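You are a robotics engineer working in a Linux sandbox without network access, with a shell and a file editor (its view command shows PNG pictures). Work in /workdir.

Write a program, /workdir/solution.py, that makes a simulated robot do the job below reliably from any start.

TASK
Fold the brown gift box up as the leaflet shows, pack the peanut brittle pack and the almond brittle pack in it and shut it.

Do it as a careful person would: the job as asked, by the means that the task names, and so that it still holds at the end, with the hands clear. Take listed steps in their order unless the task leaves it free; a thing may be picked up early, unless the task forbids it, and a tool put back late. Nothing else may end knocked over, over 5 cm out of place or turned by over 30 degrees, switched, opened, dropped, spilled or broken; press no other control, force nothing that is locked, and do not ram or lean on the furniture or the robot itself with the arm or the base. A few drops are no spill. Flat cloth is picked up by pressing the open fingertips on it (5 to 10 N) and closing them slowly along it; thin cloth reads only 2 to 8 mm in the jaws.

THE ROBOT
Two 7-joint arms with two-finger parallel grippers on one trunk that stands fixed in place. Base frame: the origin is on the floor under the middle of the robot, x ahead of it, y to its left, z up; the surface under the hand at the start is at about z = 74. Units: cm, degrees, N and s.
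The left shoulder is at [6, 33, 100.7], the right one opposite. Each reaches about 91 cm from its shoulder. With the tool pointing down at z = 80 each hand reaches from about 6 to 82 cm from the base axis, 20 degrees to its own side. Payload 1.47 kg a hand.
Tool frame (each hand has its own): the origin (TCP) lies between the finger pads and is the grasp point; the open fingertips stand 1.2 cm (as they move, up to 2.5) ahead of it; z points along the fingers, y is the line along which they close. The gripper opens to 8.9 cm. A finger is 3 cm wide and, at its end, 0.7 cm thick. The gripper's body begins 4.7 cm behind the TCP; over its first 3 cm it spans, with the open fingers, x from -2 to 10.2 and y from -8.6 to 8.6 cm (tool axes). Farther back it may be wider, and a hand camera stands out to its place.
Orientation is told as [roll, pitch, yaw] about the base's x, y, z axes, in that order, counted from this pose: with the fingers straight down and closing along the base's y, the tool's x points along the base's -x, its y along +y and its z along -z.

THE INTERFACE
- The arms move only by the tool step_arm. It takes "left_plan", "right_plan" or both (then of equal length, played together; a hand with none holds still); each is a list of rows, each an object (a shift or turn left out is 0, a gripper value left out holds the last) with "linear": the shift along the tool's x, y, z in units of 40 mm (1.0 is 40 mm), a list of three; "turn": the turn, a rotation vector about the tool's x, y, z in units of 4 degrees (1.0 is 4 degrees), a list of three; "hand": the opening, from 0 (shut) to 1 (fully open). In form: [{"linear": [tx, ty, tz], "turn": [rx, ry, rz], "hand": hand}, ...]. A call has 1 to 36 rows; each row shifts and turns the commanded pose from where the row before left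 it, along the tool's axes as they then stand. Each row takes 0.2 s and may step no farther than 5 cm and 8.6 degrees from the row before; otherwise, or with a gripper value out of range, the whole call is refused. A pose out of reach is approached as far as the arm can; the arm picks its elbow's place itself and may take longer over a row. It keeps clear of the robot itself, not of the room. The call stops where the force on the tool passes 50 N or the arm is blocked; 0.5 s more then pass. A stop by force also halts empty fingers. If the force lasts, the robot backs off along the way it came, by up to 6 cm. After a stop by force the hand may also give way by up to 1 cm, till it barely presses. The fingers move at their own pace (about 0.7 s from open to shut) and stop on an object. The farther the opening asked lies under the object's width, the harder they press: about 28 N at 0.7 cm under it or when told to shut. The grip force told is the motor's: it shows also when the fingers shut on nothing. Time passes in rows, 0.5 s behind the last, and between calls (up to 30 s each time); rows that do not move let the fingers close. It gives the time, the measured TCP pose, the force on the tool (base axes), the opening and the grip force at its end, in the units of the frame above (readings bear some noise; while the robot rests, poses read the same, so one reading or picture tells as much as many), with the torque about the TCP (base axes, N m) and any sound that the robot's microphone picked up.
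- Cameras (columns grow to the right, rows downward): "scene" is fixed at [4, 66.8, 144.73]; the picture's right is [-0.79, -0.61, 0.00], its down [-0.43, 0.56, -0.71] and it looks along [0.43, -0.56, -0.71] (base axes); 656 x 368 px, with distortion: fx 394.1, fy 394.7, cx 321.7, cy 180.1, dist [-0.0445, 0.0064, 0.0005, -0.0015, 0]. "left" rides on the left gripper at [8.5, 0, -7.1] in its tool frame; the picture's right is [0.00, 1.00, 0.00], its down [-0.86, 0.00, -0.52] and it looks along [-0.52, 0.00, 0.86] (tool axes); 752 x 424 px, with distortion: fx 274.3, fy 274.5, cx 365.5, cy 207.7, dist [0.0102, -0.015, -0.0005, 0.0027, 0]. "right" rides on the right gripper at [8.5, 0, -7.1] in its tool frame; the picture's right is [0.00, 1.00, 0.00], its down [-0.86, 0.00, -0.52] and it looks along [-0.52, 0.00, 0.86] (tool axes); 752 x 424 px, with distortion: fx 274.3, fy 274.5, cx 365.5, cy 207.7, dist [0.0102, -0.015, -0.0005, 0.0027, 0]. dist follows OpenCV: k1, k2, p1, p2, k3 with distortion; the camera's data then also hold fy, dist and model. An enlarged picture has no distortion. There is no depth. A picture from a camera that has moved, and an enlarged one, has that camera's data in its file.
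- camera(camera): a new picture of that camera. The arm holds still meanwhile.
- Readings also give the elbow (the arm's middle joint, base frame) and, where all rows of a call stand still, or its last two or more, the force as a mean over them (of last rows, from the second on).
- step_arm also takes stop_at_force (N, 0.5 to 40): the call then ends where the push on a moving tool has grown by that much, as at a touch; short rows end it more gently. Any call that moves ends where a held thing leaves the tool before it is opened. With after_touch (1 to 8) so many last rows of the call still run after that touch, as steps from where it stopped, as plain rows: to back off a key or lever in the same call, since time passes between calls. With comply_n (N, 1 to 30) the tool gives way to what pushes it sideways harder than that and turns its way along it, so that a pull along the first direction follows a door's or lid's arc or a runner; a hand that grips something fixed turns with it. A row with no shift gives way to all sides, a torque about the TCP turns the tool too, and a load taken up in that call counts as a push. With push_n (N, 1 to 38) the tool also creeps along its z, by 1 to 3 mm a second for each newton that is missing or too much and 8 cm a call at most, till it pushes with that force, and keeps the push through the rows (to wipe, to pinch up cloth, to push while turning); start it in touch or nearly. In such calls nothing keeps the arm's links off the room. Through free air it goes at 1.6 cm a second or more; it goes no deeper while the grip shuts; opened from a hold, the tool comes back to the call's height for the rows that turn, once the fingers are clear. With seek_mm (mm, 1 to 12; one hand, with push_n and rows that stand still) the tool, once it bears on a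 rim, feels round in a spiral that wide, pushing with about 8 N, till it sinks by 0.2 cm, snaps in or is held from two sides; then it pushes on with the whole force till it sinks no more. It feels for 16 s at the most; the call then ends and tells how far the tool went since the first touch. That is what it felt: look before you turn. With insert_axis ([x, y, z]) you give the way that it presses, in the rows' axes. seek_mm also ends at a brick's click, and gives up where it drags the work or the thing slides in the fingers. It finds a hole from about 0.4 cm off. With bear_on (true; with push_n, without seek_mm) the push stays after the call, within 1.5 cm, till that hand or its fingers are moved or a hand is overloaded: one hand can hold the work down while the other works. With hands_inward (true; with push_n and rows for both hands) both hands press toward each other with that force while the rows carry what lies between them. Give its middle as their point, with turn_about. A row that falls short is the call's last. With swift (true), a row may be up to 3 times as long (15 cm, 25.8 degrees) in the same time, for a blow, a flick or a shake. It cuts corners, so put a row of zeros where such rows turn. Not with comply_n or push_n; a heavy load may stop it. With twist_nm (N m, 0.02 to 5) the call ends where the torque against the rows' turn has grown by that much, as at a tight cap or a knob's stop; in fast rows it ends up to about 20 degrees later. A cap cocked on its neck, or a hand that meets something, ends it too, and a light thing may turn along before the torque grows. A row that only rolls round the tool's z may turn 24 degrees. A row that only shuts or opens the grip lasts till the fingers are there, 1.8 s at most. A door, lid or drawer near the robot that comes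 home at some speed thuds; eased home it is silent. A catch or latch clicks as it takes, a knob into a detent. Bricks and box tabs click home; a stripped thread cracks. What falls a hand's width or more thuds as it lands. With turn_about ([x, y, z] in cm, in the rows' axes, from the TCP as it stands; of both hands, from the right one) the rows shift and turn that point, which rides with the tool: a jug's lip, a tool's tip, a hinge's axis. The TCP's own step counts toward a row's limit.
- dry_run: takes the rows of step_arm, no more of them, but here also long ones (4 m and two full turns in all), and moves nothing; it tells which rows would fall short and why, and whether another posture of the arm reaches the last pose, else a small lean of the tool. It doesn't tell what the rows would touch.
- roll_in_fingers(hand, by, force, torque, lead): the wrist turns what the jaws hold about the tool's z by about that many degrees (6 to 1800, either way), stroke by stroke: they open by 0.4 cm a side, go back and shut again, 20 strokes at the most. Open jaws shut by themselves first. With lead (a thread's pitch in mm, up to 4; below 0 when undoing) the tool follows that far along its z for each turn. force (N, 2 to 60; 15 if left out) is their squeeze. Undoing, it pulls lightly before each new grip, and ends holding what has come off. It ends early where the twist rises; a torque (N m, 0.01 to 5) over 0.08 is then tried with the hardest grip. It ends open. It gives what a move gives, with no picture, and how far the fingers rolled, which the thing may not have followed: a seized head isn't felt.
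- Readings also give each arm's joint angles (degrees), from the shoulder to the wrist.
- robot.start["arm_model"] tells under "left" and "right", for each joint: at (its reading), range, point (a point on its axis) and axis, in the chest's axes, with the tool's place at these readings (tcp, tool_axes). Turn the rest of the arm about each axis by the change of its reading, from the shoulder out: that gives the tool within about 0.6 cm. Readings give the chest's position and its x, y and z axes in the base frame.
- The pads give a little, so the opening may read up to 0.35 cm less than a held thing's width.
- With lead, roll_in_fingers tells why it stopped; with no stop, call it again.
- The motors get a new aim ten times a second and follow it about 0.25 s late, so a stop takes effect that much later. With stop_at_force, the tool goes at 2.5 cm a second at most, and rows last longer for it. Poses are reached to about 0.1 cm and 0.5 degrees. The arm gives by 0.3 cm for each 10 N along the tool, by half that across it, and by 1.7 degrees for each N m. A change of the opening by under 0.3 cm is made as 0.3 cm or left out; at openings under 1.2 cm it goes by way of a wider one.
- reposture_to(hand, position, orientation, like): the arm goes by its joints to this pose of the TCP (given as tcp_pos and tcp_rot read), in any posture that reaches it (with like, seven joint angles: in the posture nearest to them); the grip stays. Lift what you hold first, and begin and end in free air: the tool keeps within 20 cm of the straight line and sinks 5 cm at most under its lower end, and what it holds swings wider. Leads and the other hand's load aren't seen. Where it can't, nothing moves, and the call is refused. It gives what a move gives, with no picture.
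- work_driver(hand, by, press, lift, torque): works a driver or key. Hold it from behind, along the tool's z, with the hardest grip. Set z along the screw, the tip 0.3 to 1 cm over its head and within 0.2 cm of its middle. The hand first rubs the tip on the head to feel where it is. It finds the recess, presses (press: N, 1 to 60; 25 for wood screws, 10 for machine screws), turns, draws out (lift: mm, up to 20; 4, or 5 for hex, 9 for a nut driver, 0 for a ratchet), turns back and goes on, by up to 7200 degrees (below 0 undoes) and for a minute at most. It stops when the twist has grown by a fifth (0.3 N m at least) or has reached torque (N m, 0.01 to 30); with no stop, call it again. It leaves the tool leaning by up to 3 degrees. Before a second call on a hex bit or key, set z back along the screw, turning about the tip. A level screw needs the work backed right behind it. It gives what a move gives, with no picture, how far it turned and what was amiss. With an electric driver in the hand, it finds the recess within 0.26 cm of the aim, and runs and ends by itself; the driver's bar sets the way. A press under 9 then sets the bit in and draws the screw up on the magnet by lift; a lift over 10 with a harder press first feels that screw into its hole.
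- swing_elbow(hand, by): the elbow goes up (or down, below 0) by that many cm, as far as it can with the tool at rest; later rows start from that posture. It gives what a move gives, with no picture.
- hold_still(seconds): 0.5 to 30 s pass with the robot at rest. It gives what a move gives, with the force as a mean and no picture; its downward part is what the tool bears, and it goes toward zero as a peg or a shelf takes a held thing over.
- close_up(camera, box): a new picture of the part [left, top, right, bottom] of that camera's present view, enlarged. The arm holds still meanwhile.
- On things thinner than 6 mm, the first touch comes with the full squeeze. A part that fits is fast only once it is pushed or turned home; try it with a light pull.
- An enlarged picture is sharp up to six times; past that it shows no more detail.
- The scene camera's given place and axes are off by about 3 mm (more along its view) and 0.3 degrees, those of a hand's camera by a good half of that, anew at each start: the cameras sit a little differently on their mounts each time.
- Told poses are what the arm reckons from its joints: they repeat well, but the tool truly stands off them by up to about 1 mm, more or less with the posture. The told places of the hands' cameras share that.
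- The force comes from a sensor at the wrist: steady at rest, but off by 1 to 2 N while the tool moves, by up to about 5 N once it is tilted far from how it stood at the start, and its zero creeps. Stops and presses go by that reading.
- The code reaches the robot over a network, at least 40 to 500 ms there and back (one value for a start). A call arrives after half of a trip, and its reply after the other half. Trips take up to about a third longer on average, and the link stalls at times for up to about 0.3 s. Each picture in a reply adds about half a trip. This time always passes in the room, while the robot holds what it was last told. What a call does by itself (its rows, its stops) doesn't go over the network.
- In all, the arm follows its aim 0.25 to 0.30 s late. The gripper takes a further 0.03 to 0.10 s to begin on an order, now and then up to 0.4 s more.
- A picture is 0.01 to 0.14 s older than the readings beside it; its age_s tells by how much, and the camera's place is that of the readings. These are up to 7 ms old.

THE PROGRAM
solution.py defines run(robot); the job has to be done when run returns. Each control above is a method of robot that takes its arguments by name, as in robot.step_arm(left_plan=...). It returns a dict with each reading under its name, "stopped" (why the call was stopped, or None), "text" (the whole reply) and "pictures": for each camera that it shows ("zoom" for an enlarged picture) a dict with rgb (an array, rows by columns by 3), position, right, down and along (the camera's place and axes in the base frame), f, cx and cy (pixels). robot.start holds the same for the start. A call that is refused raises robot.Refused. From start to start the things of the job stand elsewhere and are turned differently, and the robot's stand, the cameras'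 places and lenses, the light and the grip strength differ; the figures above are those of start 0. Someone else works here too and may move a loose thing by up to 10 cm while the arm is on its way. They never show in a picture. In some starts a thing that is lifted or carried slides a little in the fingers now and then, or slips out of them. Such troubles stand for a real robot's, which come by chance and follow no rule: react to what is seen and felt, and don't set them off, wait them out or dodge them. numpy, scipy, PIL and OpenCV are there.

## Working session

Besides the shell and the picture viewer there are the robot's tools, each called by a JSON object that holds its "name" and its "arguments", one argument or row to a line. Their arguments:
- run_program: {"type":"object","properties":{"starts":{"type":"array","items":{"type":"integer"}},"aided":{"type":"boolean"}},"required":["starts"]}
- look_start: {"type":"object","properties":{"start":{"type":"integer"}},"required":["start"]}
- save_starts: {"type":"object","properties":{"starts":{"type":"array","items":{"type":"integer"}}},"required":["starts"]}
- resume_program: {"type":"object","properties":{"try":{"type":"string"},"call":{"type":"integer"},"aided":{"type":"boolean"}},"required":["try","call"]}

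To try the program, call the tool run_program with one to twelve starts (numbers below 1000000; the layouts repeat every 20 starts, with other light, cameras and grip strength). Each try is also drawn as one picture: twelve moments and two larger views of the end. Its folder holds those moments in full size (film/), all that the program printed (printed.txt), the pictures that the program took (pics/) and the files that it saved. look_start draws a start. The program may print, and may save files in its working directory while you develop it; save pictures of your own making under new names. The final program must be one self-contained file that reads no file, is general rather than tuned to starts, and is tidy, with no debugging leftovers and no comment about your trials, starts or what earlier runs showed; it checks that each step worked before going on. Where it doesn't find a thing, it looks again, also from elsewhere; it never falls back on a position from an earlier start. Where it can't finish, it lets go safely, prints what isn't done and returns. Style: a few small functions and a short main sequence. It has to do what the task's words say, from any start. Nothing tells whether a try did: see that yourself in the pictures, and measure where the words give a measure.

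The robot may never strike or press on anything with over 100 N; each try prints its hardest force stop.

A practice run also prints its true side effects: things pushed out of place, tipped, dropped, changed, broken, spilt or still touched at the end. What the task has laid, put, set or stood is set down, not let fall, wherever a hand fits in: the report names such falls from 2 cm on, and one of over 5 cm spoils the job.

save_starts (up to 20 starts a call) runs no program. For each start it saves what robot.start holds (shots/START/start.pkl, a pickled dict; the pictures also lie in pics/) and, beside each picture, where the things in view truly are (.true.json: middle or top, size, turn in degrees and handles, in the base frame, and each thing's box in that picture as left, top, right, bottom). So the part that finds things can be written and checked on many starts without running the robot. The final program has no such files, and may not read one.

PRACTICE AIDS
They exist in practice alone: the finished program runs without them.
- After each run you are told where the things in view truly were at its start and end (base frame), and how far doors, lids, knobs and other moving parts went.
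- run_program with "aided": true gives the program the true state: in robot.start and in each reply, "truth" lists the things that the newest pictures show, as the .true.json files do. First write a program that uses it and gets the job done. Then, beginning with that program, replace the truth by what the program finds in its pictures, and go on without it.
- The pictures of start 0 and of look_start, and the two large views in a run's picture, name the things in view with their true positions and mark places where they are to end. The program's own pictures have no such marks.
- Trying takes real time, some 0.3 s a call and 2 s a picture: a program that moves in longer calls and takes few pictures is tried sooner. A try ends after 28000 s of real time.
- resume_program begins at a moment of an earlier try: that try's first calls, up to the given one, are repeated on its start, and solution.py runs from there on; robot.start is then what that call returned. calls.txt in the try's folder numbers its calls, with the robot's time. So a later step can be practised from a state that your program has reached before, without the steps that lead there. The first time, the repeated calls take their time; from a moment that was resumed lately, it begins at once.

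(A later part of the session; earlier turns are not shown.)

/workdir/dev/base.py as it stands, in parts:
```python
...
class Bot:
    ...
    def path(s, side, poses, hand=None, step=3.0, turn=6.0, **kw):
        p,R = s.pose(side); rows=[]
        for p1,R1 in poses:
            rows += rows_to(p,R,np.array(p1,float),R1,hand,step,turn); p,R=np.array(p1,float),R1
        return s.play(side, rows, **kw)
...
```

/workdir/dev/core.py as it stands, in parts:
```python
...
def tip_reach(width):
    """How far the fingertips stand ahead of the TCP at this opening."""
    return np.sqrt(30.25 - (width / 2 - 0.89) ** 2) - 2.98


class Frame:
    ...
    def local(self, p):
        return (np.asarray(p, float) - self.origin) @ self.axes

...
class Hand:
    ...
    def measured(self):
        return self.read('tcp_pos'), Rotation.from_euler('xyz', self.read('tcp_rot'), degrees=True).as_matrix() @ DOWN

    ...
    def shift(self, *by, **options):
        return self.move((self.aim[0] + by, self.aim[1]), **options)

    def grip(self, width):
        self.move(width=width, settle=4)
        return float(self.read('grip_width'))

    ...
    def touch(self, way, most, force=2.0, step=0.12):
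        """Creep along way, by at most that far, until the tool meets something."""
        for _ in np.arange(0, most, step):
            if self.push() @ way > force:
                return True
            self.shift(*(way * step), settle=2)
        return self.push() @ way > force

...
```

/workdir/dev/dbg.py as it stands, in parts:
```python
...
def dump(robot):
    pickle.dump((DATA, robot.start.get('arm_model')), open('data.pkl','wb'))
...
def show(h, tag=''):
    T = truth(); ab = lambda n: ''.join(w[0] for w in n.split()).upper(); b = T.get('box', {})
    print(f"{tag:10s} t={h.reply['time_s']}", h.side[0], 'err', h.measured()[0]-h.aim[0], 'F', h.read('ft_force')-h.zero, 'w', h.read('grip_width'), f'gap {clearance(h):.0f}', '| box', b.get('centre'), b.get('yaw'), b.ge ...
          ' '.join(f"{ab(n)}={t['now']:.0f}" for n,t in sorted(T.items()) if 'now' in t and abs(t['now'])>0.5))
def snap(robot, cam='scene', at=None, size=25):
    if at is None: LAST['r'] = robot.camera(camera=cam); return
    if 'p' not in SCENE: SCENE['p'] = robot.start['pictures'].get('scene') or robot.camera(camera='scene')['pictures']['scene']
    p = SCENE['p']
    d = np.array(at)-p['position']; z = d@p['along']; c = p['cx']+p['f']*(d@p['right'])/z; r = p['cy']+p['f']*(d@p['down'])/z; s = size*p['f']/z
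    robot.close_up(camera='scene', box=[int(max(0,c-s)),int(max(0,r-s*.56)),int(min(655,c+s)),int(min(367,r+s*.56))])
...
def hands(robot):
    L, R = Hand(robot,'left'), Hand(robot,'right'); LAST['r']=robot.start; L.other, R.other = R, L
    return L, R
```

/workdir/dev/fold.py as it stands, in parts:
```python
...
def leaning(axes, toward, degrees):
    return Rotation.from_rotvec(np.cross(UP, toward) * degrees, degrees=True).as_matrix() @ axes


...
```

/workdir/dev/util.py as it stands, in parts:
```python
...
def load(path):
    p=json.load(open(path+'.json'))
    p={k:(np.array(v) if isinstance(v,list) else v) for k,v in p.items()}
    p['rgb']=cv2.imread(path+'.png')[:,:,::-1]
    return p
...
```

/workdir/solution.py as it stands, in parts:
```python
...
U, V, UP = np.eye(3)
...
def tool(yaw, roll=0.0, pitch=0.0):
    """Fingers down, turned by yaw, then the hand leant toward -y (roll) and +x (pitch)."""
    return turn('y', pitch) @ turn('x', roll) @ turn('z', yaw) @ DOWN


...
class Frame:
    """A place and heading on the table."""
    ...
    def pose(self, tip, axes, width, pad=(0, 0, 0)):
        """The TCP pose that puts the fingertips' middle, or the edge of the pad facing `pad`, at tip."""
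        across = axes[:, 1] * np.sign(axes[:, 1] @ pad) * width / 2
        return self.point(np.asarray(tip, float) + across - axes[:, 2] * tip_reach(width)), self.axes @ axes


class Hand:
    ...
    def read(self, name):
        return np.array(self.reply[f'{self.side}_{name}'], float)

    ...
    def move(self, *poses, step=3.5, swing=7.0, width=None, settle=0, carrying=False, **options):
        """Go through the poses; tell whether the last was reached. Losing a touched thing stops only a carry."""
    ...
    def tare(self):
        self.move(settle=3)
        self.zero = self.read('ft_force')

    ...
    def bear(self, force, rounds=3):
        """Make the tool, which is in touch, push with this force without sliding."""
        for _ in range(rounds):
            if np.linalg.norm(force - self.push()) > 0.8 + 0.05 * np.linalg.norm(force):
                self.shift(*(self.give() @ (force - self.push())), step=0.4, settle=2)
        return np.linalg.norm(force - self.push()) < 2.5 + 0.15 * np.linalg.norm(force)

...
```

{"name": "resume_program", "arguments": {
  "try": "runs/038_start4",
  "call": 148,
  "aided": true
}}

```text
start 4: the program ran to its end; ended at 266 s after 16 calls; force stops 0; side effects: gift box is still touched; picture: runs/041_start4/film.png
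truly, at the start (base frame, cm): brown gift box middle [48.0, 19.1, 74.1], turned 3.0 degrees; peanut brittle pack middle [43.7, -24.6, 75.7], turned 22.0 degrees; brown gift box inside top [48.0, 19.2, 74.3], turned 3.0 degrees; almond brittle pack middle [52.4, -21.2, 75.7], turned 22.0 degrees; brittle board middle [48.1, -22.9, 74.4], turned 22.0 degrees; brown gift box left side middle [37.1, 18.5, 74.1], turned to 0.0 degrees (shut 90.0, open 0.0); brown gift box front wall middle [48.5, 9.2, 74.1], turned to -0.0 degrees (shut 90.0, open 0.0); brown gift box left front ear middle [37.6, 8.4, 74.1], turned to -0.0 degrees (shut 90.0, open 0.0); brown gift box wall top middle [48.6, 6.6, 74.1], turned to -0.0 degrees (shut 90.0, open 0.0); brown gift box back wall middle [47.5, 29.0, 74.1], turned to -0.0 degrees (shut 90.0, open 0.0); brown gift box left back ear middle [36.6, 28.4, 74.1], turned to 0.0 degrees (shut 90.0, open 0.0); brown gift box inner wall middle [48.8, 4.0, 74.1], turned to 0.0 degrees (shut 90.0, open 0.0); brown gift box right side middle [58.9, 19.6, 74.1], turned to 0.0 degrees (shut 90.0, open 0.0); brown gift box right front ear middle [59.4, 9.5, 74.1], turned to -0.0 degrees (shut 90.0, open 0.0); brown gift box right back ear middle [58.4, 29.5, 74.1], turned to 0.0 degrees (shut 90.0, open 0.0); brown gift box lid middle [47.0, 38.4, 74.1], turned to 0.0 degrees (shut 90.0, open 0.0)
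truly, at the end (base frame, cm): brown gift box middle [47.9, 18.9, 74.1], turned 3.0 degrees; peanut brittle pack middle [43.7, -24.6, 75.7], turned 22.0 degrees; brown gift box inside top [47.9, 19.1, 74.3], turned 3.0 degrees; brown gift box inner wall middle [48.3, 10.5, 79.7], turned to 34.7 degrees (shut 90.0, open 0.0); brown gift box back wall middle [47.4, 28.8, 74.2], turned to 0.0 degrees (shut 90.0, open 0.0); brown gift box left back ear middle [41.2, 26.0, 76.6], turned to 89.6 degrees (shut 90.0, open 0.0); brown gift box right back ear middle [54.0, 26.6, 76.7], turned to 89.6 degrees (shut 90.0, open 0.0); brown gift box wall top middle [48.4, 8.6, 78.0], turned to 56.5 degrees (shut 90.0, open 0.0); brown gift box front wall middle [48.3, 9.9, 75.9], turned to 52.0 degrees (shut 90.0, open 0.0); brown gift box left front ear middle [42.2, 11.2, 76.7], turned to 88.1 degrees (shut 90.0, open 0.0); brown gift box left side middle [39.0, 18.5, 76.4], turned to 84.1 degrees (shut 90.0, open 0.0); brown gift box right side middle [56.8, 19.4, 76.4], turned to 82.1 degrees (shut 90.0, open 0.0); brown gift box right front ear middle [54.4, 11.8, 76.8], turned to 87.1 degrees (shut 90.0, open 0.0); brown gift box lid middle [47.0, 38.2, 74.2], turned to -0.0 degrees (shut 90.0, open 0.0); brown gift box left lid wing middle [37.1, 38.0, 74.2], turned to 0.0 degrees (shut 90.0, open 0.0); brown gift box right lid wing middle [56.8, 39.0, 74.2], turned to 0.0 degrees (shut 90.0, open 0.0)
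truly, parts that move: brown gift box left side turns from 90 (shut) to 0 (open) degrees: 0 at the start, 0 to 90.4 on the way, 84.1 at the end; brown gift box front wall turns from 90 (shut) to 0 (open) degrees: -0 at the start, -0 to 90.9 on the way, 52 at the end; brown gift box left front ear turns from 90 (shut) to 0 (open) degrees: -0 at the start, -0 to 98.8 on the way, 88.1 at the end; brown gift box wall top turns from 90 (shut) to 0 (open) degrees: -0 at the start, -0 to 98.3 on the way, 56.5 at the end; brown gift box back wall turns from 90 (shut) to 0 (open) degrees: -0 at the start, -0 to -0 on the way, 0 at the end; brown gift box left back ear turns from 90 (shut) to 0 (open) degrees: 0 at the start, 0 to 89.6 on the way, 89.6 at the end; brown gift box inner wall turns from 90 (shut) to 0 (open) degrees: 0 at the start, 0 to 63.1 on the way, 34.7 at the end; brown gift box right side turns from 90 (shut) to 0 (open) degrees: 0 at the start, 0 to 90.5 on the way, 82.1 at the end
start      t=249.5 l err [0. 0. 0.] F [ 0.   0.2 25.4] w 6.21 gap 7 | box [47.9, 19.2, 74.1] 3.0 0 FW=91 IW=10 LBE=90 LFE=99 LS=89 RBE=90 RFE=99 RS=89 WT=85
relax      t=250.7 r err [ 0.02 -0.17 -0.81] F [ 4.1 -0.1 18.5] w 0.0 gap 7 | box [47.9, 19.2, 74.1] 3.0 0 FW=85 IW=10 LBE=90 LFE=92 LS=89 RBE=90 RFE=92 RS=89 WT=91
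-2.0,6.3   t=252.3 r err [-0.28 -0.36 -1.79] F [3.3 0.6 6.7] w 0.0 gap 6 | box [47.9, 19.2, 74.1] 3.0 0 FW=81 IW=19 LBE=90 LFE=89 LS=90 RBE=90 RFE=90 RS=90 WT=91
-3.6,6.4   t=253.3 r err [-0.62 -0.51 -2.35] F [ 0.7 -0.2  2.4] w 0.0 gap 4 | box [47.9, 19.2, 74.1] 3.0 0 FW=90 IW=17 LBE=90 LFE=92 LS=89 RBE=90 RFE=93 RS=89 WT=89
-3.8,5.5   t=254.1 r err [-0.62 -0.4  -2.26] F [0.3 0.3 2.6] w 0.0 gap 4 | box [47.9, 19.2, 74.1] 3.0 0 FW=91 IW=22 LBE=90 LFE=93 LS=90 RBE=90 RFE=94 RS=90 WT=96
-3.7,4.6   t=254.9 r err [-0.65 -0.39 -2.16] F [0.3 1.4 4.1] w 0.0 gap 4 | box [47.9, 19.2, 74.1] 3.0 0 FW=91 IW=32 LBE=90 LFE=93 LS=90 RBE=90 RFE=93 RS=90 WT=98
-3.5,3.8   t=255.7 r err [-0.7  -0.32 -2.17] F [0.5 2.1 3.2] w 0.0 gap 3 | box [47.9, 19.2, 74.1] 3.0 0 FW=91 IW=43 LBE=90 LFE=92 LS=90 RBE=90 RFE=92 RS=90 WT=98
-3.2,3.0   t=256.4 r err [-0.77 -0.36 -2.33] F [0.2 3.  0.7] w 0.0 gap 4 | box [47.9, 19.2, 74.1] 3.0 0 FW=91 IW=54 LBE=90 LFE=92 LS=90 RBE=90 RFE=92 RS=90 WT=98
-2.7,2.4   t=257.2 r err [-0.83 -0.1  -2.1 ] F [0.1 4.8 3.3] w 0.0 gap 4 | box [47.9, 19.2, 74.1] 3.0 0 FW=90 IW=57 LBE=90 LFE=91 LS=90 RBE=90 RFE=91 RS=90 WT=98
-2.1,1.8   t=258.0 r err [-0.88  0.43 -1.51] F [-0.9  9.1  8.9] w 0.0 gap 4 | box [47.9, 19.2, 74.1] 3.0 0 FW=90 IW=58 LBE=90 LFE=90 LS=90 RBE=90 RFE=90 RS=90 WT=98
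-1.6,1.3   t=258.8 r err [-0.89  0.77 -1.03] F [-0.4 13.1 13. ] w 0.0 gap 4 | box [47.9, 19.2, 74.1] 3.0 0 FW=89 IW=60 LBE=90 LFE=90 LS=90 RBE=90 RFE=90 RS=90 WT=97
-1.2,0.9   t=259.6 r err [-0.95  1.09 -0.63] F [-2.5 14.4 18. ] w 0.0 gap 4 | box [47.9, 19.2, 74.1] 3.0 0 FW=89 IW=61 LBE=90 LFE=90 LS=90 RBE=90 RFE=90 RS=90 WT=97
-0.8,0.7   t=260.4 r err [-0.97  1.44 -0.42] F [-1.8 18.9 19. ] w 0.0 gap 4 | box [47.9, 19.2, 74.1] 3.0 0 FW=89 IW=61 LBE=90 LFE=90 LS=90 RBE=90 RFE=90 RS=90 WT=97
-0.4,0.7   t=261.7 r err [-1.01  1.56 -0.42] F [-1.1 21.2 18.2] w 0.0 gap 4 | box [47.9, 19.0, 74.1] 3.0 0 FW=89 IW=62 LBE=90 LFE=90 LS=90 RBE=90 RFE=90 RS=90 WT=96
off        t=265.8 r err [-0.54 -0.62 -2.56] F [-0.1 -0.1 -0.6] w 0.0 gap 5 | box [47.9, 18.9, 74.1] 3.0 0 FW=52 IW=35 LBE=90 LFE=88 LS=84 RBE=90 RFE=87 RS=82 WT=56
CALL [15]
```

```bash
cd /workdir; cat >> dev/dbg.py <<'EOF'
STATES = {}
class Spy:
    def __init__(self, robot): self._r = robot; self._t = robot.start['time_s']; self._h = []
    def note(self): STATES[round(self._t,1)] = [(h.aim[0].tolist(), h.aim[1].tolist(), h.zero.tolist()) for h in self._h]
    def __getattr__(self, name):
        f = getattr(self._r, name)
        if name in ('start','Refused'): return f
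        def call(*a, **k):
            self.note(); r = f(*a, **k); self._t = r.get('time_s', self._t); return r
        return call
def mark(robot, tag=''): print('MARK', tag, robot._t)
def run(robot):
    robot = Spy(robot); L, R = robot._h = hands(robot)
    for h, s in zip((L, R), STATE or []): h.aim = (np.array(s[0]), np.array(s[1])); h.zero = np.array(s[2])
    try: test(robot, L, R)
    finally: robot.note(); pickle.dump(STATES, open('aims.pkl','wb'))
EOF
cat > dev/b.py <<'EOF'
"""b.py exp [run time]: build solution.py; with run and time, embed the hands' aims of that moment."""
import sys, pickle, glob, os
state = None
if len(sys.argv) > 2:
    d = glob.glob(f'/workdir/runs/{sys.argv[2]}*')[0]; t = float(sys.argv[3])
    calls = [l.split() for l in open(d+'/calls.txt') if l[0].isdigit()]
    c = [c for c in calls if abs(float(c[1])-t) < 0.06]
    print('resume', os.path.relpath(d,'/workdir'), 'call', c[-1][0])
    for e in sorted(glob.glob('/workdir/runs/*/aims.pkl')):
        if os.path.dirname(e) == d:
            S = pickle.load(open(e,'rb')); k = min(S, key=lambda k: abs(k-t)); state = S[k] if abs(k-t) < 0.11 else None
    print('state', state is not None)
src = ''.join(open(f'/workdir/dev/{n}.py').read() for n in ('core','dbg','fold',*(['see'] if os.path.exists('/workdir/dev/see.py') else []),sys.argv[1]))
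open('/workdir/solution.py','w').write(src + f'\nSTATE = {state!r}\n')
EOF
cat >> dev/fold.py <<'EOF'


def roll_front(hand, box):
    """With shut jaws: tip the inner wall over, press the wall's top level, and swing the tabs into their slots."""
    at = lambda x, z: box.pose((0, -6.15 - x, z), tool(90), 0)
    hand.move(at(10.5, 12), width=0)
    hand.move(at(10.5, 6.5))
    hand.tare()
    hand.move(at(6, 7.5), at(2.5, 8.3), at(0.8, 7.6), at(0.2, 6.4), at(0.4, 5.5), at(0.6, 5), step=0.6); show(hand,'tipped')
    for force in (18, 30):
        hand.bear(box.axes @ V * 1.5 - force * UP, rounds=2); show(hand,'level')
    for p in [(0.2, 3.8), (-1.6, 4.0), (-3.2, 3.9), (-3.3, 3.1), (-2.8, 2.2), (-2.0, 1.6), (-1.4, 1.2), (-0.9, 1.1), (-0.4, 1.1)]:
        hand.move(at(*p), step=0.6); show(hand,'%.1f,%.1f'%p)
    hand.move(at(-2.5, 1.8), at(-2.5, 9)); show(hand,'off')
EOF
cat > dev/e2.py <<'EOF'
def test(robot, L, R):
    box = Frame(47.9,19.2,3.0)
    roll_front(R, box)
    snap(robot,'left')
    mark(robot)
EOF
python3 dev/b.py e2
```

```text
(no output)
```

{"name": "resume_program", "arguments": {
  "try": "runs/038_start4",
  "call": 132,
  "aided": true
}}

```text
start 4: the program ran to its end; ended at 256 s after 19 calls; force stops 1, the hardest at 50 N; side effects: gift box is still touched; picture: runs/042_start4/film.png
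truly, at the start (base frame, cm): brown gift box middle [48.0, 19.1, 74.1], turned 3.0 degrees; peanut brittle pack middle [43.7, -24.6, 75.7], turned 22.0 degrees; brown gift box inside top [48.0, 19.2, 74.3], turned 3.0 degrees; almond brittle pack middle [52.4, -21.2, 75.7], turned 22.0 degrees; brittle board middle [48.1, -22.9, 74.4], turned 22.0 degrees; brown gift box left side middle [37.1, 18.5, 74.1], turned to 0.0 degrees (shut 90.0, open 0.0); brown gift box front wall middle [48.5, 9.2, 74.1], turned to -0.0 degrees (shut 90.0, open 0.0); brown gift box left front ear middle [37.6, 8.4, 74.1], turned to -0.0 degrees (shut 90.0, open 0.0); brown gift box wall top middle [48.6, 6.6, 74.1], turned to -0.0 degrees (shut 90.0, open 0.0); brown gift box back wall middle [47.5, 29.0, 74.1], turned to -0.0 degrees (shut 90.0, open 0.0); brown gift box left back ear middle [36.6, 28.4, 74.1], turned to 0.0 degrees (shut 90.0, open 0.0); brown gift box inner wall middle [48.8, 4.0, 74.1], turned to 0.0 degrees (shut 90.0, open 0.0); brown gift box right side middle [58.9, 19.6, 74.1], turned to 0.0 degrees (shut 90.0, open 0.0); brown gift box right front ear middle [59.4, 9.5, 74.1], turned to -0.0 degrees (shut 90.0, open 0.0); brown gift box right back ear middle [58.4, 29.5, 74.1], turned to 0.0 degrees (shut 90.0, open 0.0); brown gift box lid middle [47.0, 38.4, 74.1], turned to 0.0 degrees (shut 90.0, open 0.0)
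truly, at the end (base frame, cm): brown gift box middle [48.0, 18.4, 74.1], turned 2.0 degrees; peanut brittle pack middle [43.7, -24.6, 75.7], turned 22.0 degrees; brown gift box inside top [48.0, 18.5, 74.3], turned 2.0 degrees; brown gift box back wall middle [47.7, 28.3, 74.2], turned to 0.0 degrees (shut 90.0, open 0.0); brown gift box left back ear middle [41.4, 25.5, 76.6], turned to 89.5 degrees (shut 90.0, open 0.0); brown gift box right back ear middle [54.2, 25.9, 76.7], turned to 89.5 degrees (shut 90.0, open 0.0); brown gift box inner wall middle [48.3, 9.7, 79.8], turned to 29.2 degrees (shut 90.0, open 0.0); brown gift box left side middle [39.1, 18.1, 76.4], turned to 84.1 degrees (shut 90.0, open 0.0); brown gift box right side middle [57.0, 18.7, 76.4], turned to 82.1 degrees (shut 90.0, open 0.0); brown gift box wall top middle [48.4, 8.0, 78.0], turned to 56.2 degrees (shut 90.0, open 0.0); brown gift box front wall middle [48.3, 9.3, 75.9], turned to 51.7 degrees (shut 90.0, open 0.0); brown gift box right front ear middle [54.4, 11.1, 76.8], turned to 87.6 degrees (shut 90.0, open 0.0); brown gift box left front ear middle [42.2, 10.8, 76.7], turned to 88.4 degrees (shut 90.0, open 0.0); brown gift box lid middle [47.4, 37.7, 74.2], turned to -0.0 degrees (shut 90.0, open 0.0); brown gift box left lid wing middle [37.5, 37.6, 74.2], turned to 0.0 degrees (shut 90.0, open 0.0); brown gift box right lid wing middle [57.3, 38.3, 74.2], turned to 0.0 degrees (shut 90.0, open 0.0)
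truly, parts that move: brown gift box left side turns from 90 (shut) to 0 (open) degrees: 0 at the start, 0 to 90.4 on the way, 84.1 at the end; brown gift box front wall turns from 90 (shut) to 0 (open) degrees: -0 at the start, -0 to 90.7 on the way, 51.7 at the end; brown gift box left front ear turns from 90 (shut) to 0 (open) degrees: -0 at the start, -0 to 94.2 on the way, 88.4 at the end; brown gift box wall top turns from 90 (shut) to 0 (open) degrees: -0 at the start, -0 to 98.4 on the way, 56.2 at the end; brown gift box back wall turns from 90 (shut) to 0 (open) degrees: -0 at the start, -0 to -0 on the way, 0 at the end; brown gift box left back ear turns from 90 (shut) to 0 (open) degrees: 0 at the start, 0 to 89.6 on the way, 89.5 at the end; brown gift box inner wall turns from 90 (shut) to 0 (open) degrees: 0 at the start, 0 to 60.8 on the way, 29.2 at the end; brown gift box right side turns from 90 (shut) to 0 (open) degrees: 0 at the start, 0 to 90.5 on the way, 82.1 at the end
tipped     t=239.3 r err [-0.02  0.34  0.51] F [0.1 1.5 6.3] w 0.0 gap 8 | box [47.9, 19.2, 74.1] 3.0 0 FW=88 IW=24 LBE=90 LFE=94 LS=84 RBE=90 RFE=95 RS=83 WT=58
level      t=242.2 r err [0.4  0.41 1.39] F [ 1.1  0.1 16.6] w 0.0 gap 8 | box [47.9, 19.2, 74.1] 3.0 0 FW=85 IW=16 LBE=90 LFE=92 LS=86 RBE=90 RFE=92 RS=86 WT=79
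level      t=245.0 r err [0.61 0.66 2.38] F [-0.4 -1.5 30.3] w 0.0 gap 8 | box [47.9, 19.2, 74.1] 3.0 0 FW=84 IW=10 LBE=90 LFE=90 LS=90 RBE=90 RFE=90 RS=90 WT=95
0.2,3.8    t=246.4 r err [-0.01  0.3   0.96] F [-1.9 -0.9 13. ] w 0.0 gap 7 | box [47.9, 19.2, 74.1] 3.0 0 FW=90 IW=10 LBE=90 LFE=92 LS=89 RBE=90 RFE=94 RS=89 WT=88
-1.6,4.0   t=247.8 r err [0.18 0.01 0.55] F [ 1.1 -1.4  7.4] w 0.0 gap 6 | box [47.9, 19.2, 74.1] 3.0 0 FW=91 IW=14 LBE=90 LFE=92 LS=89 RBE=90 RFE=94 RS=89 WT=90
-3.2,3.9   t=249.0 r err [-0.02  0.01  0.16] F [ 0.6 -0.5  3.2] w 0.0 gap 4 | box [47.9, 19.2, 74.1] 3.0 0 FW=91 IW=16 LBE=90 LFE=93 LS=89 RBE=90 RFE=94 RS=89 WT=90
-3.3,3.1   t=250.0 r err [-0.04  0.12  0.33] F [0.5 0.  3.9] w 0.0 gap 4 | box [47.9, 19.2, 74.1] 3.0 0 FW=91 IW=20 LBE=90 LFE=93 LS=90 RBE=90 RFE=94 RS=90 WT=95
-2.8,2.2   t=250.9 r err [-0.02  0.32  0.46] F [-0.3  1.5  5.8] w 0.0 gap 4 | box [47.9, 19.2, 74.1] 3.0 0 FW=91 IW=32 LBE=90 LFE=93 LS=90 RBE=90 RFE=93 RS=90 WT=98
-2.0,1.6   t=251.9 r err [-0.02  0.36  0.34] F [0.5 2.9 4.4] w 0.0 gap 4 | box [47.9, 19.2, 74.1] 3.0 0 FW=91 IW=51 LBE=90 LFE=92 LS=90 RBE=90 RFE=92 RS=90 WT=98
-1.4,1.2   t=252.9 r err [-0.06  0.63  0.58] F [0.9 6.9 5.6] w 0.0 gap 5 | box [47.9, 19.2, 74.1] 3.0 0 FW=90 IW=57 LBE=90 LFE=91 LS=90 RBE=90 RFE=91 RS=90 WT=98
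-0.9,1.1   t=253.7 r err [-0.1   0.91  0.73] F [ 1.3 10.4  5.6] w 0.0 gap 5 | box [47.9, 19.2, 74.1] 3.0 0 FW=89 IW=61 LBE=90 LFE=90 LS=90 RBE=90 RFE=90 RS=90 WT=97
   !! 254.7 right stopped in row 1 (left hand): the force on the tool passed its limit at 50 N (the readings are from after the stop); the commanded pose is now the measured one []
-0.4,1.1   t=254.7 r err [0. 0. 0.] F [0.6 1.4 1.9] w 0.0 gap 5 | box [47.9, 18.6, 74.1] 3.0 0 FW=88 IW=51 LBE=90 LFE=90 LS=90 RBE=90 RFE=90 RS=90 WT=96
off        t=256.2 r err [ 0.07 -0.06 -0.09] F [0.3 0.  0.2] w 0.0 gap 5 | box [48.0, 18.4, 74.1] 2.0 0 FW=52 IW=29 LBE=90 LFE=88 LS=84 RBE=90 RFE=88 RS=82 WT=56
MARK  256.2
```

```bash
cd /workdir; python3 - <<'EOF'
import re
s=open('dev/fold.py').read()
s=s.replace("[(0.2, 3.8), (-1.6, 4.0), (-3.2, 3.9), (-3.3, 3.1), (-2.8, 2.2), (-2.0, 1.6), (-1.4, 1.2), (-0.9, 1.1), (-0.4, 1.1)]","[(0.2, 3.8), (-1.6, 4.0), (-3.4, 3.9), (-3.5, 2.6), (-3.0, 1.5), (-2.3, 1.0), (-1.7, 1.3), (-1.2, 1.7), (-0.7, 2.0), (-0.3, 2.1), (-0.3, 1.5)]")
open('dev/fold.py','w').write(s)
EOF
cat > dev/e2.py <<'EOF'
def test(robot, L, R):
    box = Frame(47.9,19.2,3.0)
    L.bear(-28*UP+box.axes@V*3); show(L,'pin')
    roll_front(R, box)
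    snap(robot,'left')
    mark(robot)
EOF
python3 dev/b.py e2
```

```text
(no output)
```

{"name": "resume_program", "arguments": {
  "try": "runs/038_start4",
  "call": 132,
  "aided": true
}}

```text
start 4: the program ran to its end; ended at 259 s after 22 calls; force stops 0; side effects: gift box is still touched; picture: runs/043_start4/film.png
truly, at the start (base frame, cm): brown gift box middle [48.0, 19.1, 74.1], turned 3.0 degrees; peanut brittle pack middle [43.7, -24.6, 75.7], turned 22.0 degrees; brown gift box inside top [48.0, 19.2, 74.3], turned 3.0 degrees; almond brittle pack middle [52.4, -21.2, 75.7], turned 22.0 degrees; brittle board middle [48.1, -22.9, 74.4], turned 22.0 degrees; brown gift box left side middle [37.1, 18.5, 74.1], turned to 0.0 degrees (shut 90.0, open 0.0); brown gift box front wall middle [48.5, 9.2, 74.1], turned to -0.0 degrees (shut 90.0, open 0.0); brown gift box left front ear middle [37.6, 8.4, 74.1], turned to -0.0 degrees (shut 90.0, open 0.0); brown gift box wall top middle [48.6, 6.6, 74.1], turned to -0.0 degrees (shut 90.0, open 0.0); brown gift box back wall middle [47.5, 29.0, 74.1], turned to -0.0 degrees (shut 90.0, open 0.0); brown gift box left back ear middle [36.6, 28.4, 74.1], turned to 0.0 degrees (shut 90.0, open 0.0); brown gift box inner wall middle [48.8, 4.0, 74.1], turned to 0.0 degrees (shut 90.0, open 0.0); brown gift box right side middle [58.9, 19.6, 74.1], turned to 0.0 degrees (shut 90.0, open 0.0); brown gift box right front ear middle [59.4, 9.5, 74.1], turned to -0.0 degrees (shut 90.0, open 0.0); brown gift box right back ear middle [58.4, 29.5, 74.1], turned to 0.0 degrees (shut 90.0, open 0.0); brown gift box lid middle [47.0, 38.4, 74.1], turned to 0.0 degrees (shut 90.0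, open 0.0)
truly, at the end (base frame, cm): brown gift box middle [47.9, 19.2, 74.1], turned 3.0 degrees; peanut brittle pack middle [43.7, -24.6, 75.7], turned 22.0 degrees; brown gift box inside top [47.9, 19.3, 74.3], turned 3.0 degrees; brown gift box back wall middle [47.4, 29.1, 74.2], turned to 0.0 degrees (shut 90.0, open 0.0); brown gift box inner wall middle [48.3, 10.7, 79.7], turned to 32.6 degrees (shut 90.0, open 0.0); brown gift box left back ear middle [41.2, 26.2, 76.6], turned to 89.6 degrees (shut 90.0, open 0.0); brown gift box right back ear middle [54.0, 26.8, 76.7], turned to 89.6 degrees (shut 90.0, open 0.0); brown gift box left side middle [39.0, 18.8, 76.4], turned to 84.1 degrees (shut 90.0, open 0.0); brown gift box right side middle [56.8, 19.6, 76.4], turned to 82.1 degrees (shut 90.0, open 0.0); brown gift box wall top middle [48.4, 8.8, 78.0], turned to 56.5 degrees (shut 90.0, open 0.0); brown gift box front wall middle [48.3, 10.1, 75.9], turned to 51.8 degrees (shut 90.0, open 0.0); brown gift box left front ear middle [42.2, 11.5, 76.7], turned to 88.3 degrees (shut 90.0, open 0.0); brown gift box right front ear middle [54.4, 12.0, 76.8], turned to 87.4 degrees (shut 90.0, open 0.0); brown gift box lid middle [47.0, 38.5, 74.2], turned to -0.0 degrees (shut 90.0, open 0.0); brown gift box left lid wing middle [37.1, 38.3, 74.2], turned to 0.0 degrees (shut 90.0, open 0.0); brown gift box right lid wing middle [56.9, 39.2, 74.2], turned to 0.0 degrees (shut 90.0, open 0.0)
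truly, parts that move: brown gift box left side turns from 90 (shut) to 0 (open) degrees: 0 at the start, 0 to 90.5 on the way, 84.1 at the end; brown gift box front wall turns from 90 (shut) to 0 (open) degrees: -0 at the start, -0 to 90.7 on the way, 51.8 at the end; brown gift box left front ear turns from 90 (shut) to 0 (open) degrees: -0 at the start, -0 to 93.9 on the way, 88.3 at the end; brown gift box wall top turns from 90 (shut) to 0 (open) degrees: -0 at the start, -0 to 98.4 on the way, 56.5 at the end; brown gift box back wall turns from 90 (shut) to 0 (open) degrees: -0 at the start, -0 to -0 on the way, 0 at the end; brown gift box left back ear turns from 90 (shut) to 0 (open) degrees: 0 at the start, 0 to 89.6 on the way, 89.6 at the end; brown gift box inner wall turns from 90 (shut) to 0 (open) degrees: 0 at the start, 0 to 61.4 on the way, 32.6 at the end; brown gift box right side turns from 90 (shut) to 0 (open) degrees: 0 at the start, 0 to 90.5 on the way, 82.1 at the end
 LS=84 RBE=90 RFE=89 RS=82 WT=5
tipped     t=240.2 r err [-0.01  0.31  0.41] F [-0.4  1.5  5.6] w 0.0 gap 8 | box [47.9, 19.2, 74.1] 3.0 0 FW=88 IW=24 LBE=90 LFE=94 LS=84 RBE=90 RFE=94 RS=83 WT=61
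level      t=242.9 r err [0.28 0.39 1.28] F [-0.1 -0.3 16.6] w 0.0 gap 8 | box [47.9, 19.2, 74.1] 3.0 0 FW=85 IW=16 LBE=90 LFE=92 LS=87 RBE=90 RFE=92 RS=87 WT=79
level      t=245.7 r err [0.6  0.59 2.3 ] F [ 0.2 -1.4 29.2] w 0.0 gap 8 | box [47.9, 19.2, 74.1] 3.0 0 FW=83 IW=10 LBE=90 LFE=89 LS=90 RBE=90 RFE=90 RS=90 WT=95
0.2,3.8    t=246.9 r err [-0.05  0.32  0.96] F [-3.4 -2.2 15.5] w 0.0 gap 8 | box [47.9, 19.2, 74.1] 3.0 0 FW=91 IW=9 LBE=90 LFE=93 LS=89 RBE=90 RFE=94 RS=89 WT=89
-1.6,4.0   t=248.3 r err [0.15 0.   0.53] F [ 1.3 -1.3  8.1] w 0.0 gap 6 | box [47.9, 19.3, 74.1] 3.0 0 FW=91 IW=15 LBE=90 LFE=93 LS=89 RBE=90 RFE=94 RS=89 WT=90
-3.4,3.9   t=249.7 r err [-0.07  0.04  0.05] F [ 0.4 -0.1  2.1] w 0.0 gap 4 | box [47.9, 19.3, 74.1] 3.0 0 FW=91 IW=16 LBE=90 LFE=94 LS=89 RBE=90 RFE=94 RS=89 WT=90
-3.5,2.6   t=250.9 r err [-0.05  0.07  0.22] F [0.4 0.7 4.4] w 0.0 gap 4 | box [47.9, 19.3, 74.1] 3.0 0 FW=91 IW=25 LBE=90 LFE=93 LS=90 RBE=90 RFE=93 RS=90 WT=98
-3.0,1.5   t=252.1 r err [-0.04  0.19  0.26] F [0.4 1.9 4.1] w 0.0 gap 4 | box [47.9, 19.3, 74.1] 3.0 0 FW=91 IW=42 LBE=90 LFE=93 LS=90 RBE=90 RFE=93 RS=90 WT=98
-2.3,1.0   t=253.0 r err [-0.09  0.2   0.16] F [0.  3.  2.6] w 0.0 gap 4 | box [47.9, 19.3, 74.1] 3.0 0 FW=91 IW=55 LBE=90 LFE=92 LS=90 RBE=90 RFE=92 RS=90 WT=98
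-1.7,1.3   t=254.0 r err [-0.2   0.41  0.  ] F [ 1.3  7.3 -0.1] w 0.0 gap 5 | box [47.9, 19.3, 74.1] 3.0 0 FW=89 IW=61 LBE=90 LFE=90 LS=90 RBE=90 RFE=90 RS=90 WT=97
-1.2,1.7   t=255.0 r err [-0.35  0.68  0.05] F [ 0.4  9.8 -0.2] w 0.0 gap 5 | box [47.9, 19.2, 74.1] 3.0 0 FW=89 IW=61 LBE=90 LFE=90 LS=90 RBE=90 RFE=90 RS=90 WT=97
-0.7,2.0   t=255.8 r err [-0.46  0.97  0.15] F [ 0.6 13.4 -0.5] w 0.0 gap 5 | box [47.9, 19.2, 74.1] 3.0 0 FW=89 IW=61 LBE=90 LFE=90 LS=90 RBE=90 RFE=90 RS=90 WT=97
-0.3,2.1   t=256.6 r err [-0.54  1.18  0.38] F [-0.2 15.5 -0.1] w 0.0 gap 6 | box [47.9, 19.2, 74.1] 3.0 0 FW=89 IW=61 LBE=90 LFE=90 LS=90 RBE=90 RFE=90 RS=90 WT=97
-0.3,1.5   t=257.4 r err [-0.5   1.16  0.93] F [-4.7 11.  10.4] w 0.0 gap 6 | box [47.9, 19.2, 74.1] 3.0 0 FW=89 IW=61 LBE=90 LFE=90 LS=90 RBE=90 RFE=90 RS=90 WT=97
off        t=258.7 r err [-0.11 -0.16 -0.15] F [-0.3  0.2 -0.2] w 0.0 gap 5 | box [47.9, 19.2, 74.1] 3.0 0 FW=52 IW=33 LBE=90 LFE=88 LS=84 RBE=90 RFE=87 RS=82 WT=56
MARK  258.7
```

```bash
cd /workdir; cat >> dev/fold.py <<'EOF'


def lock_front(hand, box):
    """Hold the front wall up with one finger, turn the inner wall down with the other, and squeeze the tabs home."""
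    def go(x, z, lean, width, **options):
        hand.move(box.pose((0, -7.65 - x, z), leaning(tool(180), -V, lean), width, V), width=width, **options); show(hand,'%.1f,%.1f,%.0f,%.1f'%(x,z,lean,width))
    go(5, 10, 20, 7)
    go(4.5, 3, 35, 7)
    hand.tare()
    go(2.3, 3.3, 35, 7, step=1)
    go(0.2, 3.7, 35, 7, step=0.7)
    go(0.2, 3.7, 35, 4.4, settle=2)
    for z, lean, width in [(3.7, 15, 4.1), (3.4, 0, 4.1), (2.3, 0, 3.6), (1.3, 0, 3.1), (0.6, 0, 2.6), (0.6, 0, 2.0), (0.6, 0, 1.4), (0.6, 0, 0.5)]:
        go(0.2, z, lean, width, step=0.4, swing=4, settle=1)
    print(hand.reply['text'][:600])
    hand.grip(3.5); show(hand,'open')
    hand.shift(0, 0, 9); show(hand,'up')
EOF
cat > dev/e2.py <<'EOF'
def test(robot, L, R):
    box = Frame(47.9,19.2,3.0)
    lock_front(R, box)
    snap(robot,'left')
    mark(robot)
EOF
python3 dev/b.py e2 043 258.7
```

```text
resume runs/043_start4 call 153
state True
```

{"name": "resume_program", "arguments": {
  "try": "runs/043_start4",
  "call": 153,
  "aided": true
}}

```text
start 4: the program ran to its end; ended at 288 s after 21 calls; force stops 0; side effects: gift box is still touched; picture: runs/044_start4/film.png
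truly, at the start (base frame, cm): brown gift box middle [48.0, 19.1, 74.1], turned 3.0 degrees; peanut brittle pack middle [43.7, -24.6, 75.7], turned 22.0 degrees; brown gift box inside top [48.0, 19.2, 74.3], turned 3.0 degrees; almond brittle pack middle [52.4, -21.2, 75.7], turned 22.0 degrees; brittle board middle [48.1, -22.9, 74.4], turned 22.0 degrees; brown gift box left side middle [37.1, 18.5, 74.1], turned to 0.0 degrees (shut 90.0, open 0.0); brown gift box front wall middle [48.5, 9.2, 74.1], turned to -0.0 degrees (shut 90.0, open 0.0); brown gift box left front ear middle [37.6, 8.4, 74.1], turned to -0.0 degrees (shut 90.0, open 0.0); brown gift box wall top middle [48.6, 6.6, 74.1], turned to -0.0 degrees (shut 90.0, open 0.0); brown gift box back wall middle [47.5, 29.0, 74.1], turned to -0.0 degrees (shut 90.0, open 0.0); brown gift box left back ear middle [36.6, 28.4, 74.1], turned to 0.0 degrees (shut 90.0, open 0.0); brown gift box inner wall middle [48.8, 4.0, 74.1], turned to 0.0 degrees (shut 90.0, open 0.0); brown gift box right side middle [58.9, 19.6, 74.1], turned to 0.0 degrees (shut 90.0, open 0.0); brown gift box right front ear middle [59.4, 9.5, 74.1], turned to -0.0 degrees (shut 90.0, open 0.0); brown gift box right back ear middle [58.4, 29.5, 74.1], turned to 0.0 degrees (shut 90.0, open 0.0); brown gift box lid middle [47.0, 38.4, 74.1], turned to 0.0 degrees (shut 90.0, open 0.0)
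truly, at the end (base frame, cm): brown gift box middle [47.9, 19.3, 74.1], turned 3.0 degrees; peanut brittle pack middle [43.7, -24.6, 75.7], turned 22.0 degrees; brown gift box inside top [47.8, 19.4, 74.3], turned 3.0 degrees; almond brittle pack middle [52.4, -21.2, 75.7], turned 22.0 degrees; brown gift box back wall middle [47.4, 29.2, 74.2], turned to 0.0 degrees (shut 90.0, open 0.0); brown gift box left back ear middle [41.4, 26.3, 76.5], turned to 89.5 degrees (shut 90.0, open 0.0); brown gift box right back ear middle [53.7, 26.9, 76.5], turned to 89.6 degrees (shut 90.0, open 0.0); brown gift box wall top middle [48.2, 11.9, 78.7], turned to 78.1 degrees (shut 90.0, open 0.0); brown gift box left side middle [39.2, 18.9, 76.4], turned to 88.6 degrees (shut 90.0, open 0.0); brown gift box right side middle [56.6, 19.6, 76.4], turned to 88.6 degrees (shut 90.0, open 0.0); brown gift box inner wall middle [48.2, 12.3, 76.6], turned to 100.8 degrees (shut 90.0, open 0.0); brown gift box front wall middle [48.2, 11.6, 76.4], turned to 89.5 degrees (shut 90.0, open 0.0); brown gift box right front ear middle [54.0, 12.2, 76.5], turned to 89.6 degrees (shut 90.0, open 0.0); brown gift box lid middle [47.0, 38.6, 74.2], turned to -0.0 degrees (shut 90.0, open 0.0); brown gift box left lid wing middle [37.1, 38.4, 74.2], turned to 0.0 degrees (shut 90.0, open 0.0); brown gift box right lid wing middle [56.9, 39.3, 74.2], turned to 0.0 degrees (shut 90.0, open 0.0)
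truly, parts that move: brown gift box left side turns from 90 (shut) to 0 (open) degrees: 0 at the start, 0 to 90.5 on the way, 88.6 at the end; brown gift box front wall turns from 90 (shut) to 0 (open) degrees: -0 at the start, -0 to 90.7 on the way, 89.5 at the end; brown gift box left front ear turns from 90 (shut) to 0 (open) degrees: -0 at the start, -0 to 93.9 on the way, 89.6 at the end; brown gift box wall top turns from 90 (shut) to 0 (open) degrees: -0 at the start, -0 to 98.4 on the way, 78.1 at the end; brown gift box back wall turns from 90 (shut) to 0 (open) degrees: -0 at the start, -0 to -0 on the way, 0 at the end; brown gift box left back ear turns from 90 (shut) to 0 (open) degrees: 0 at the start, 0 to 89.6 on the way, 89.5 at the end; brown gift box inner wall turns from 90 (shut) to 0 (open) degrees: 0 at the start, 0 to 107.8 on the way, 100.8 at the end; brown gift box right side turns from 90 (shut) to 0 (open) degrees: 0 at the start, 0 to 90.5 on the way, 88.6 at the end
0.  1.7] w 4.16 gap 4 | box [47.9, 19.2, 74.1] 3.0 0 FW=88 IW=44 LBE=90 LFE=92 LS=87 RBE=90 RFE=92 RS=87 WT=74
   !! 273.3 right stopped in row 4 (right hand): the held thing left the tool; the commanded pose is now the measured one ['stopped in row 4 (right hand): the held thing left the tool; the commanded pose is now the measured one']
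0.2,2.3,0,3.6 t=275.7 r err [0.06 0.   0.13] F [ 0.6 -1.4  3. ] w 3.51 gap 5 | box [47.9, 19.2, 74.1] 3.0 0 FW=90 IW=47 LBE=90 LFE=92 LS=89 RBE=90 RFE=92 RS=89 WT=85
   !! 277.3 right stopped in row 4 (right hand): the held thing left the tool; the commanded pose is now the measured one ['stopped in row 4 (right hand): the held thing left the tool; the commanded pose is now the measured one']
0.2,1.3,0,3.1 t=279.1 r err [0.16 0.05 0.27] F [1.8 0.  2.9] w 3.08 gap 5 | box [47.9, 19.3, 74.1] 3.0 0 FW=89 IW=52 LBE=90 LFE=91 LS=90 RBE=90 RFE=91 RS=90 WT=93
0.2,0.6,0,2.6 t=280.2 r err [0.15 0.07 0.28] F [ 1.2 -0.5  4.1] w 2.57 gap 6 | box [47.9, 19.3, 74.1] 3.0 0 FW=89 IW=59 LBE=90 LFE=90 LS=90 RBE=90 RFE=90 RS=90 WT=97
0.2,0.6,0,2.0 t=281.8 r err [0.11 0.2  0.23] F [3.7 2.1 2.5] w 2.32 gap 6 | box [47.9, 19.3, 74.1] 3.0 0 FW=89 IW=68 LBE=90 LFE=90 LS=90 RBE=90 RFE=90 RS=90 WT=92
0.2,0.6,0,1.4 t=283.3 r err [0.09 0.27 0.27] F [3.4 3.2 2.4] w 1.92 gap 6 | box [47.9, 19.3, 74.1] 3.0 0 FW=88 IW=85 LBE=90 LFE=90 LS=89 RBE=90 RFE=90 RS=89 WT=81
0.2,0.6,0,0.5 t=285.0 r err [0.08 0.29 0.32] F [2.8 3.2 3.7] w 0.92 gap 7 | box [47.9, 19.3, 74.1] 3.0 0 FW=90 IW=108 LBE=90 LFE=90 LS=88 RBE=90 RFE=90 RS=88 WT=72
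time_s: 285.0
left_tcp_pos: [47.7, 22.77, 76.8]
left_tcp_rot: [1.1, -35.4, -87.5]
left_ft_force: [-0.4, -0.7, 7.3]
left_wrist_torque: [-0.07, 0.12, 0.02]
left_grip_width: 5.99
left_grip_force: 1.7
left_joint angles: [10.9, 17.1, -9.7, 136.2, 63.9, 43.4, 40.0]
left_elbow: [19.49, 31.31, 127.22]
right_tcp_pos: [48.38, 11.9, 77.4]
right_tcp_rot: [-0.1, 0.2, -177.3]
right_ft_force: [1.5, 2.7, 3.1]
right_wrist_torque: [-0.07, -0.02, -0.07]
right_grip_width: 0.92
right_grip_force: 15.2
right_joint angles: [41.4, 41.8, 6.5, 90.3, -6.0, 48.1, 47.6]
right_elbow: [23.21, -17.11, 119.08]
right joints all
open       t=287.0 r err [0.08 0.29 0.33] F [ 1.3  1.1 -0.1] w 3.56 gap 6 | box [47.9, 19.3, 74.1] 3.0 0 FW=90 IW=102 LBE=90 LFE=90 LS=88 RBE=90 RFE=90 RS=88 WT=77
up         t=288.3 r err [-0.04  0.01 -0.01] F [ 1.5  0.9 -0.3] w 3.56 gap 9 | box [47.9, 19.3, 74.1] 3.0 0 FW=90 IW=101 LBE=90 LFE=90 LS=89 RBE=90 RFE=90 RS=89 WT=78
MARK  288.3
```

```bash
cd /workdir; head -8 runs/044_start4/printed.txt | sed -E 's/ err \[[^]]*\]//; s/ LBE=90//; s/ RBE=90//' | cut -c1-170; grep -i -E "click|sound" runs/044_start4/printed.txt
cat > dev/e2.py <<'EOF'
def test(robot, L, R):
    box = Frame(47.9,19.3,3.0)
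    R.move(box.pose((0,-7.3,8), tool(180), 0), width=0)
    R.move(box.pose((0,-7.3,5.3), tool(180), 0)); R.tare()
    R.touch(-UP, 1); show(R,'touch'); print(box.local(R.measured()[0])-UP*tip_reach(0))
    for f in (10,20,30,38):
        R.bear(-f*UP, rounds=2); show(R,'bear'); print(box.local(R.measured()[0])-UP*tip_reach(0), sorted(R.reply.keys()) if f==10 else '')
    R.move(box.pose((0,-7.3,8), tool(180), 0), step=1); show(R,'up')
    snap(robot,'left'); snap(robot,'right')
    mark(robot)
EOF
python3 dev/b.py e2 044 288.3
```

```text
5.0,10.0,20,7.0 t=262.1 r F [-0.9 -0.2 -0.5] w 6.99 gap 10 | box [47.9, 19.2, 74.1] 3.0 0 FW=52 IW=33 LFE=88 LS=84 RFE=87 RS=82 WT=56
4.5,3.0,35,7.0 t=263.3 r F [-1.  -0.5  0.4] w 6.99 gap 9 | box [47.9, 19.2, 74.1] 3.0 0 FW=52 IW=33 LFE=88 LS=84 RFE=87 RS=82 WT=56
2.3,3.3,35,7.0 t=265.8 r F [ 0.3 -0.6 -0.3] w 7.05 gap 8 | box [47.9, 19.2, 74.1] 3.0 0 FW=54 IW=33 LFE=88 LS=84 RFE=87 RS=82 WT=56
0.2,3.7,35,7.0 t=267.2 r F [ 0.6 -2.7  0.2] w 7.07 gap 6 | box [47.9, 19.2, 74.1] 3.0 0 FW=84 IW=33 LFE=89 LS=84 RFE=90 RS=82 WT=55
0.2,3.7,35,4.4 t=268.4 r F [ 0.5 -1.5 -0.8] w 4.4 gap 7 | box [47.9, 19.2, 74.1] 3.0 0 FW=87 IW=32 LFE=90 LS=84 RFE=92 RS=82 WT=52
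0.2,3.7,15,4.1 t=270.2 r F [-0.4 -0.3  1.5] w 4.13 gap 6 | box [47.9, 19.2, 74.1] 3.0 0 FW=88 IW=38 LFE=93 LS=84 RFE=94 RS=84 WT=60
0.2,3.4,0,4.1 t=271.8 r F [0.8 0.  1.7] w 4.16 gap 4 | box [47.9, 19.2, 74.1] 3.0 0 FW=88 IW=44 LFE=92 LS=87 RFE=92 RS=87 WT=74
   !! 273.3 right stopped in row 4 (right hand): the held thing left the tool; the commanded pose is now the measured one ['stopped in row 4 (right hand): the held thing 
resume runs/044_start4 call 173
state True
```

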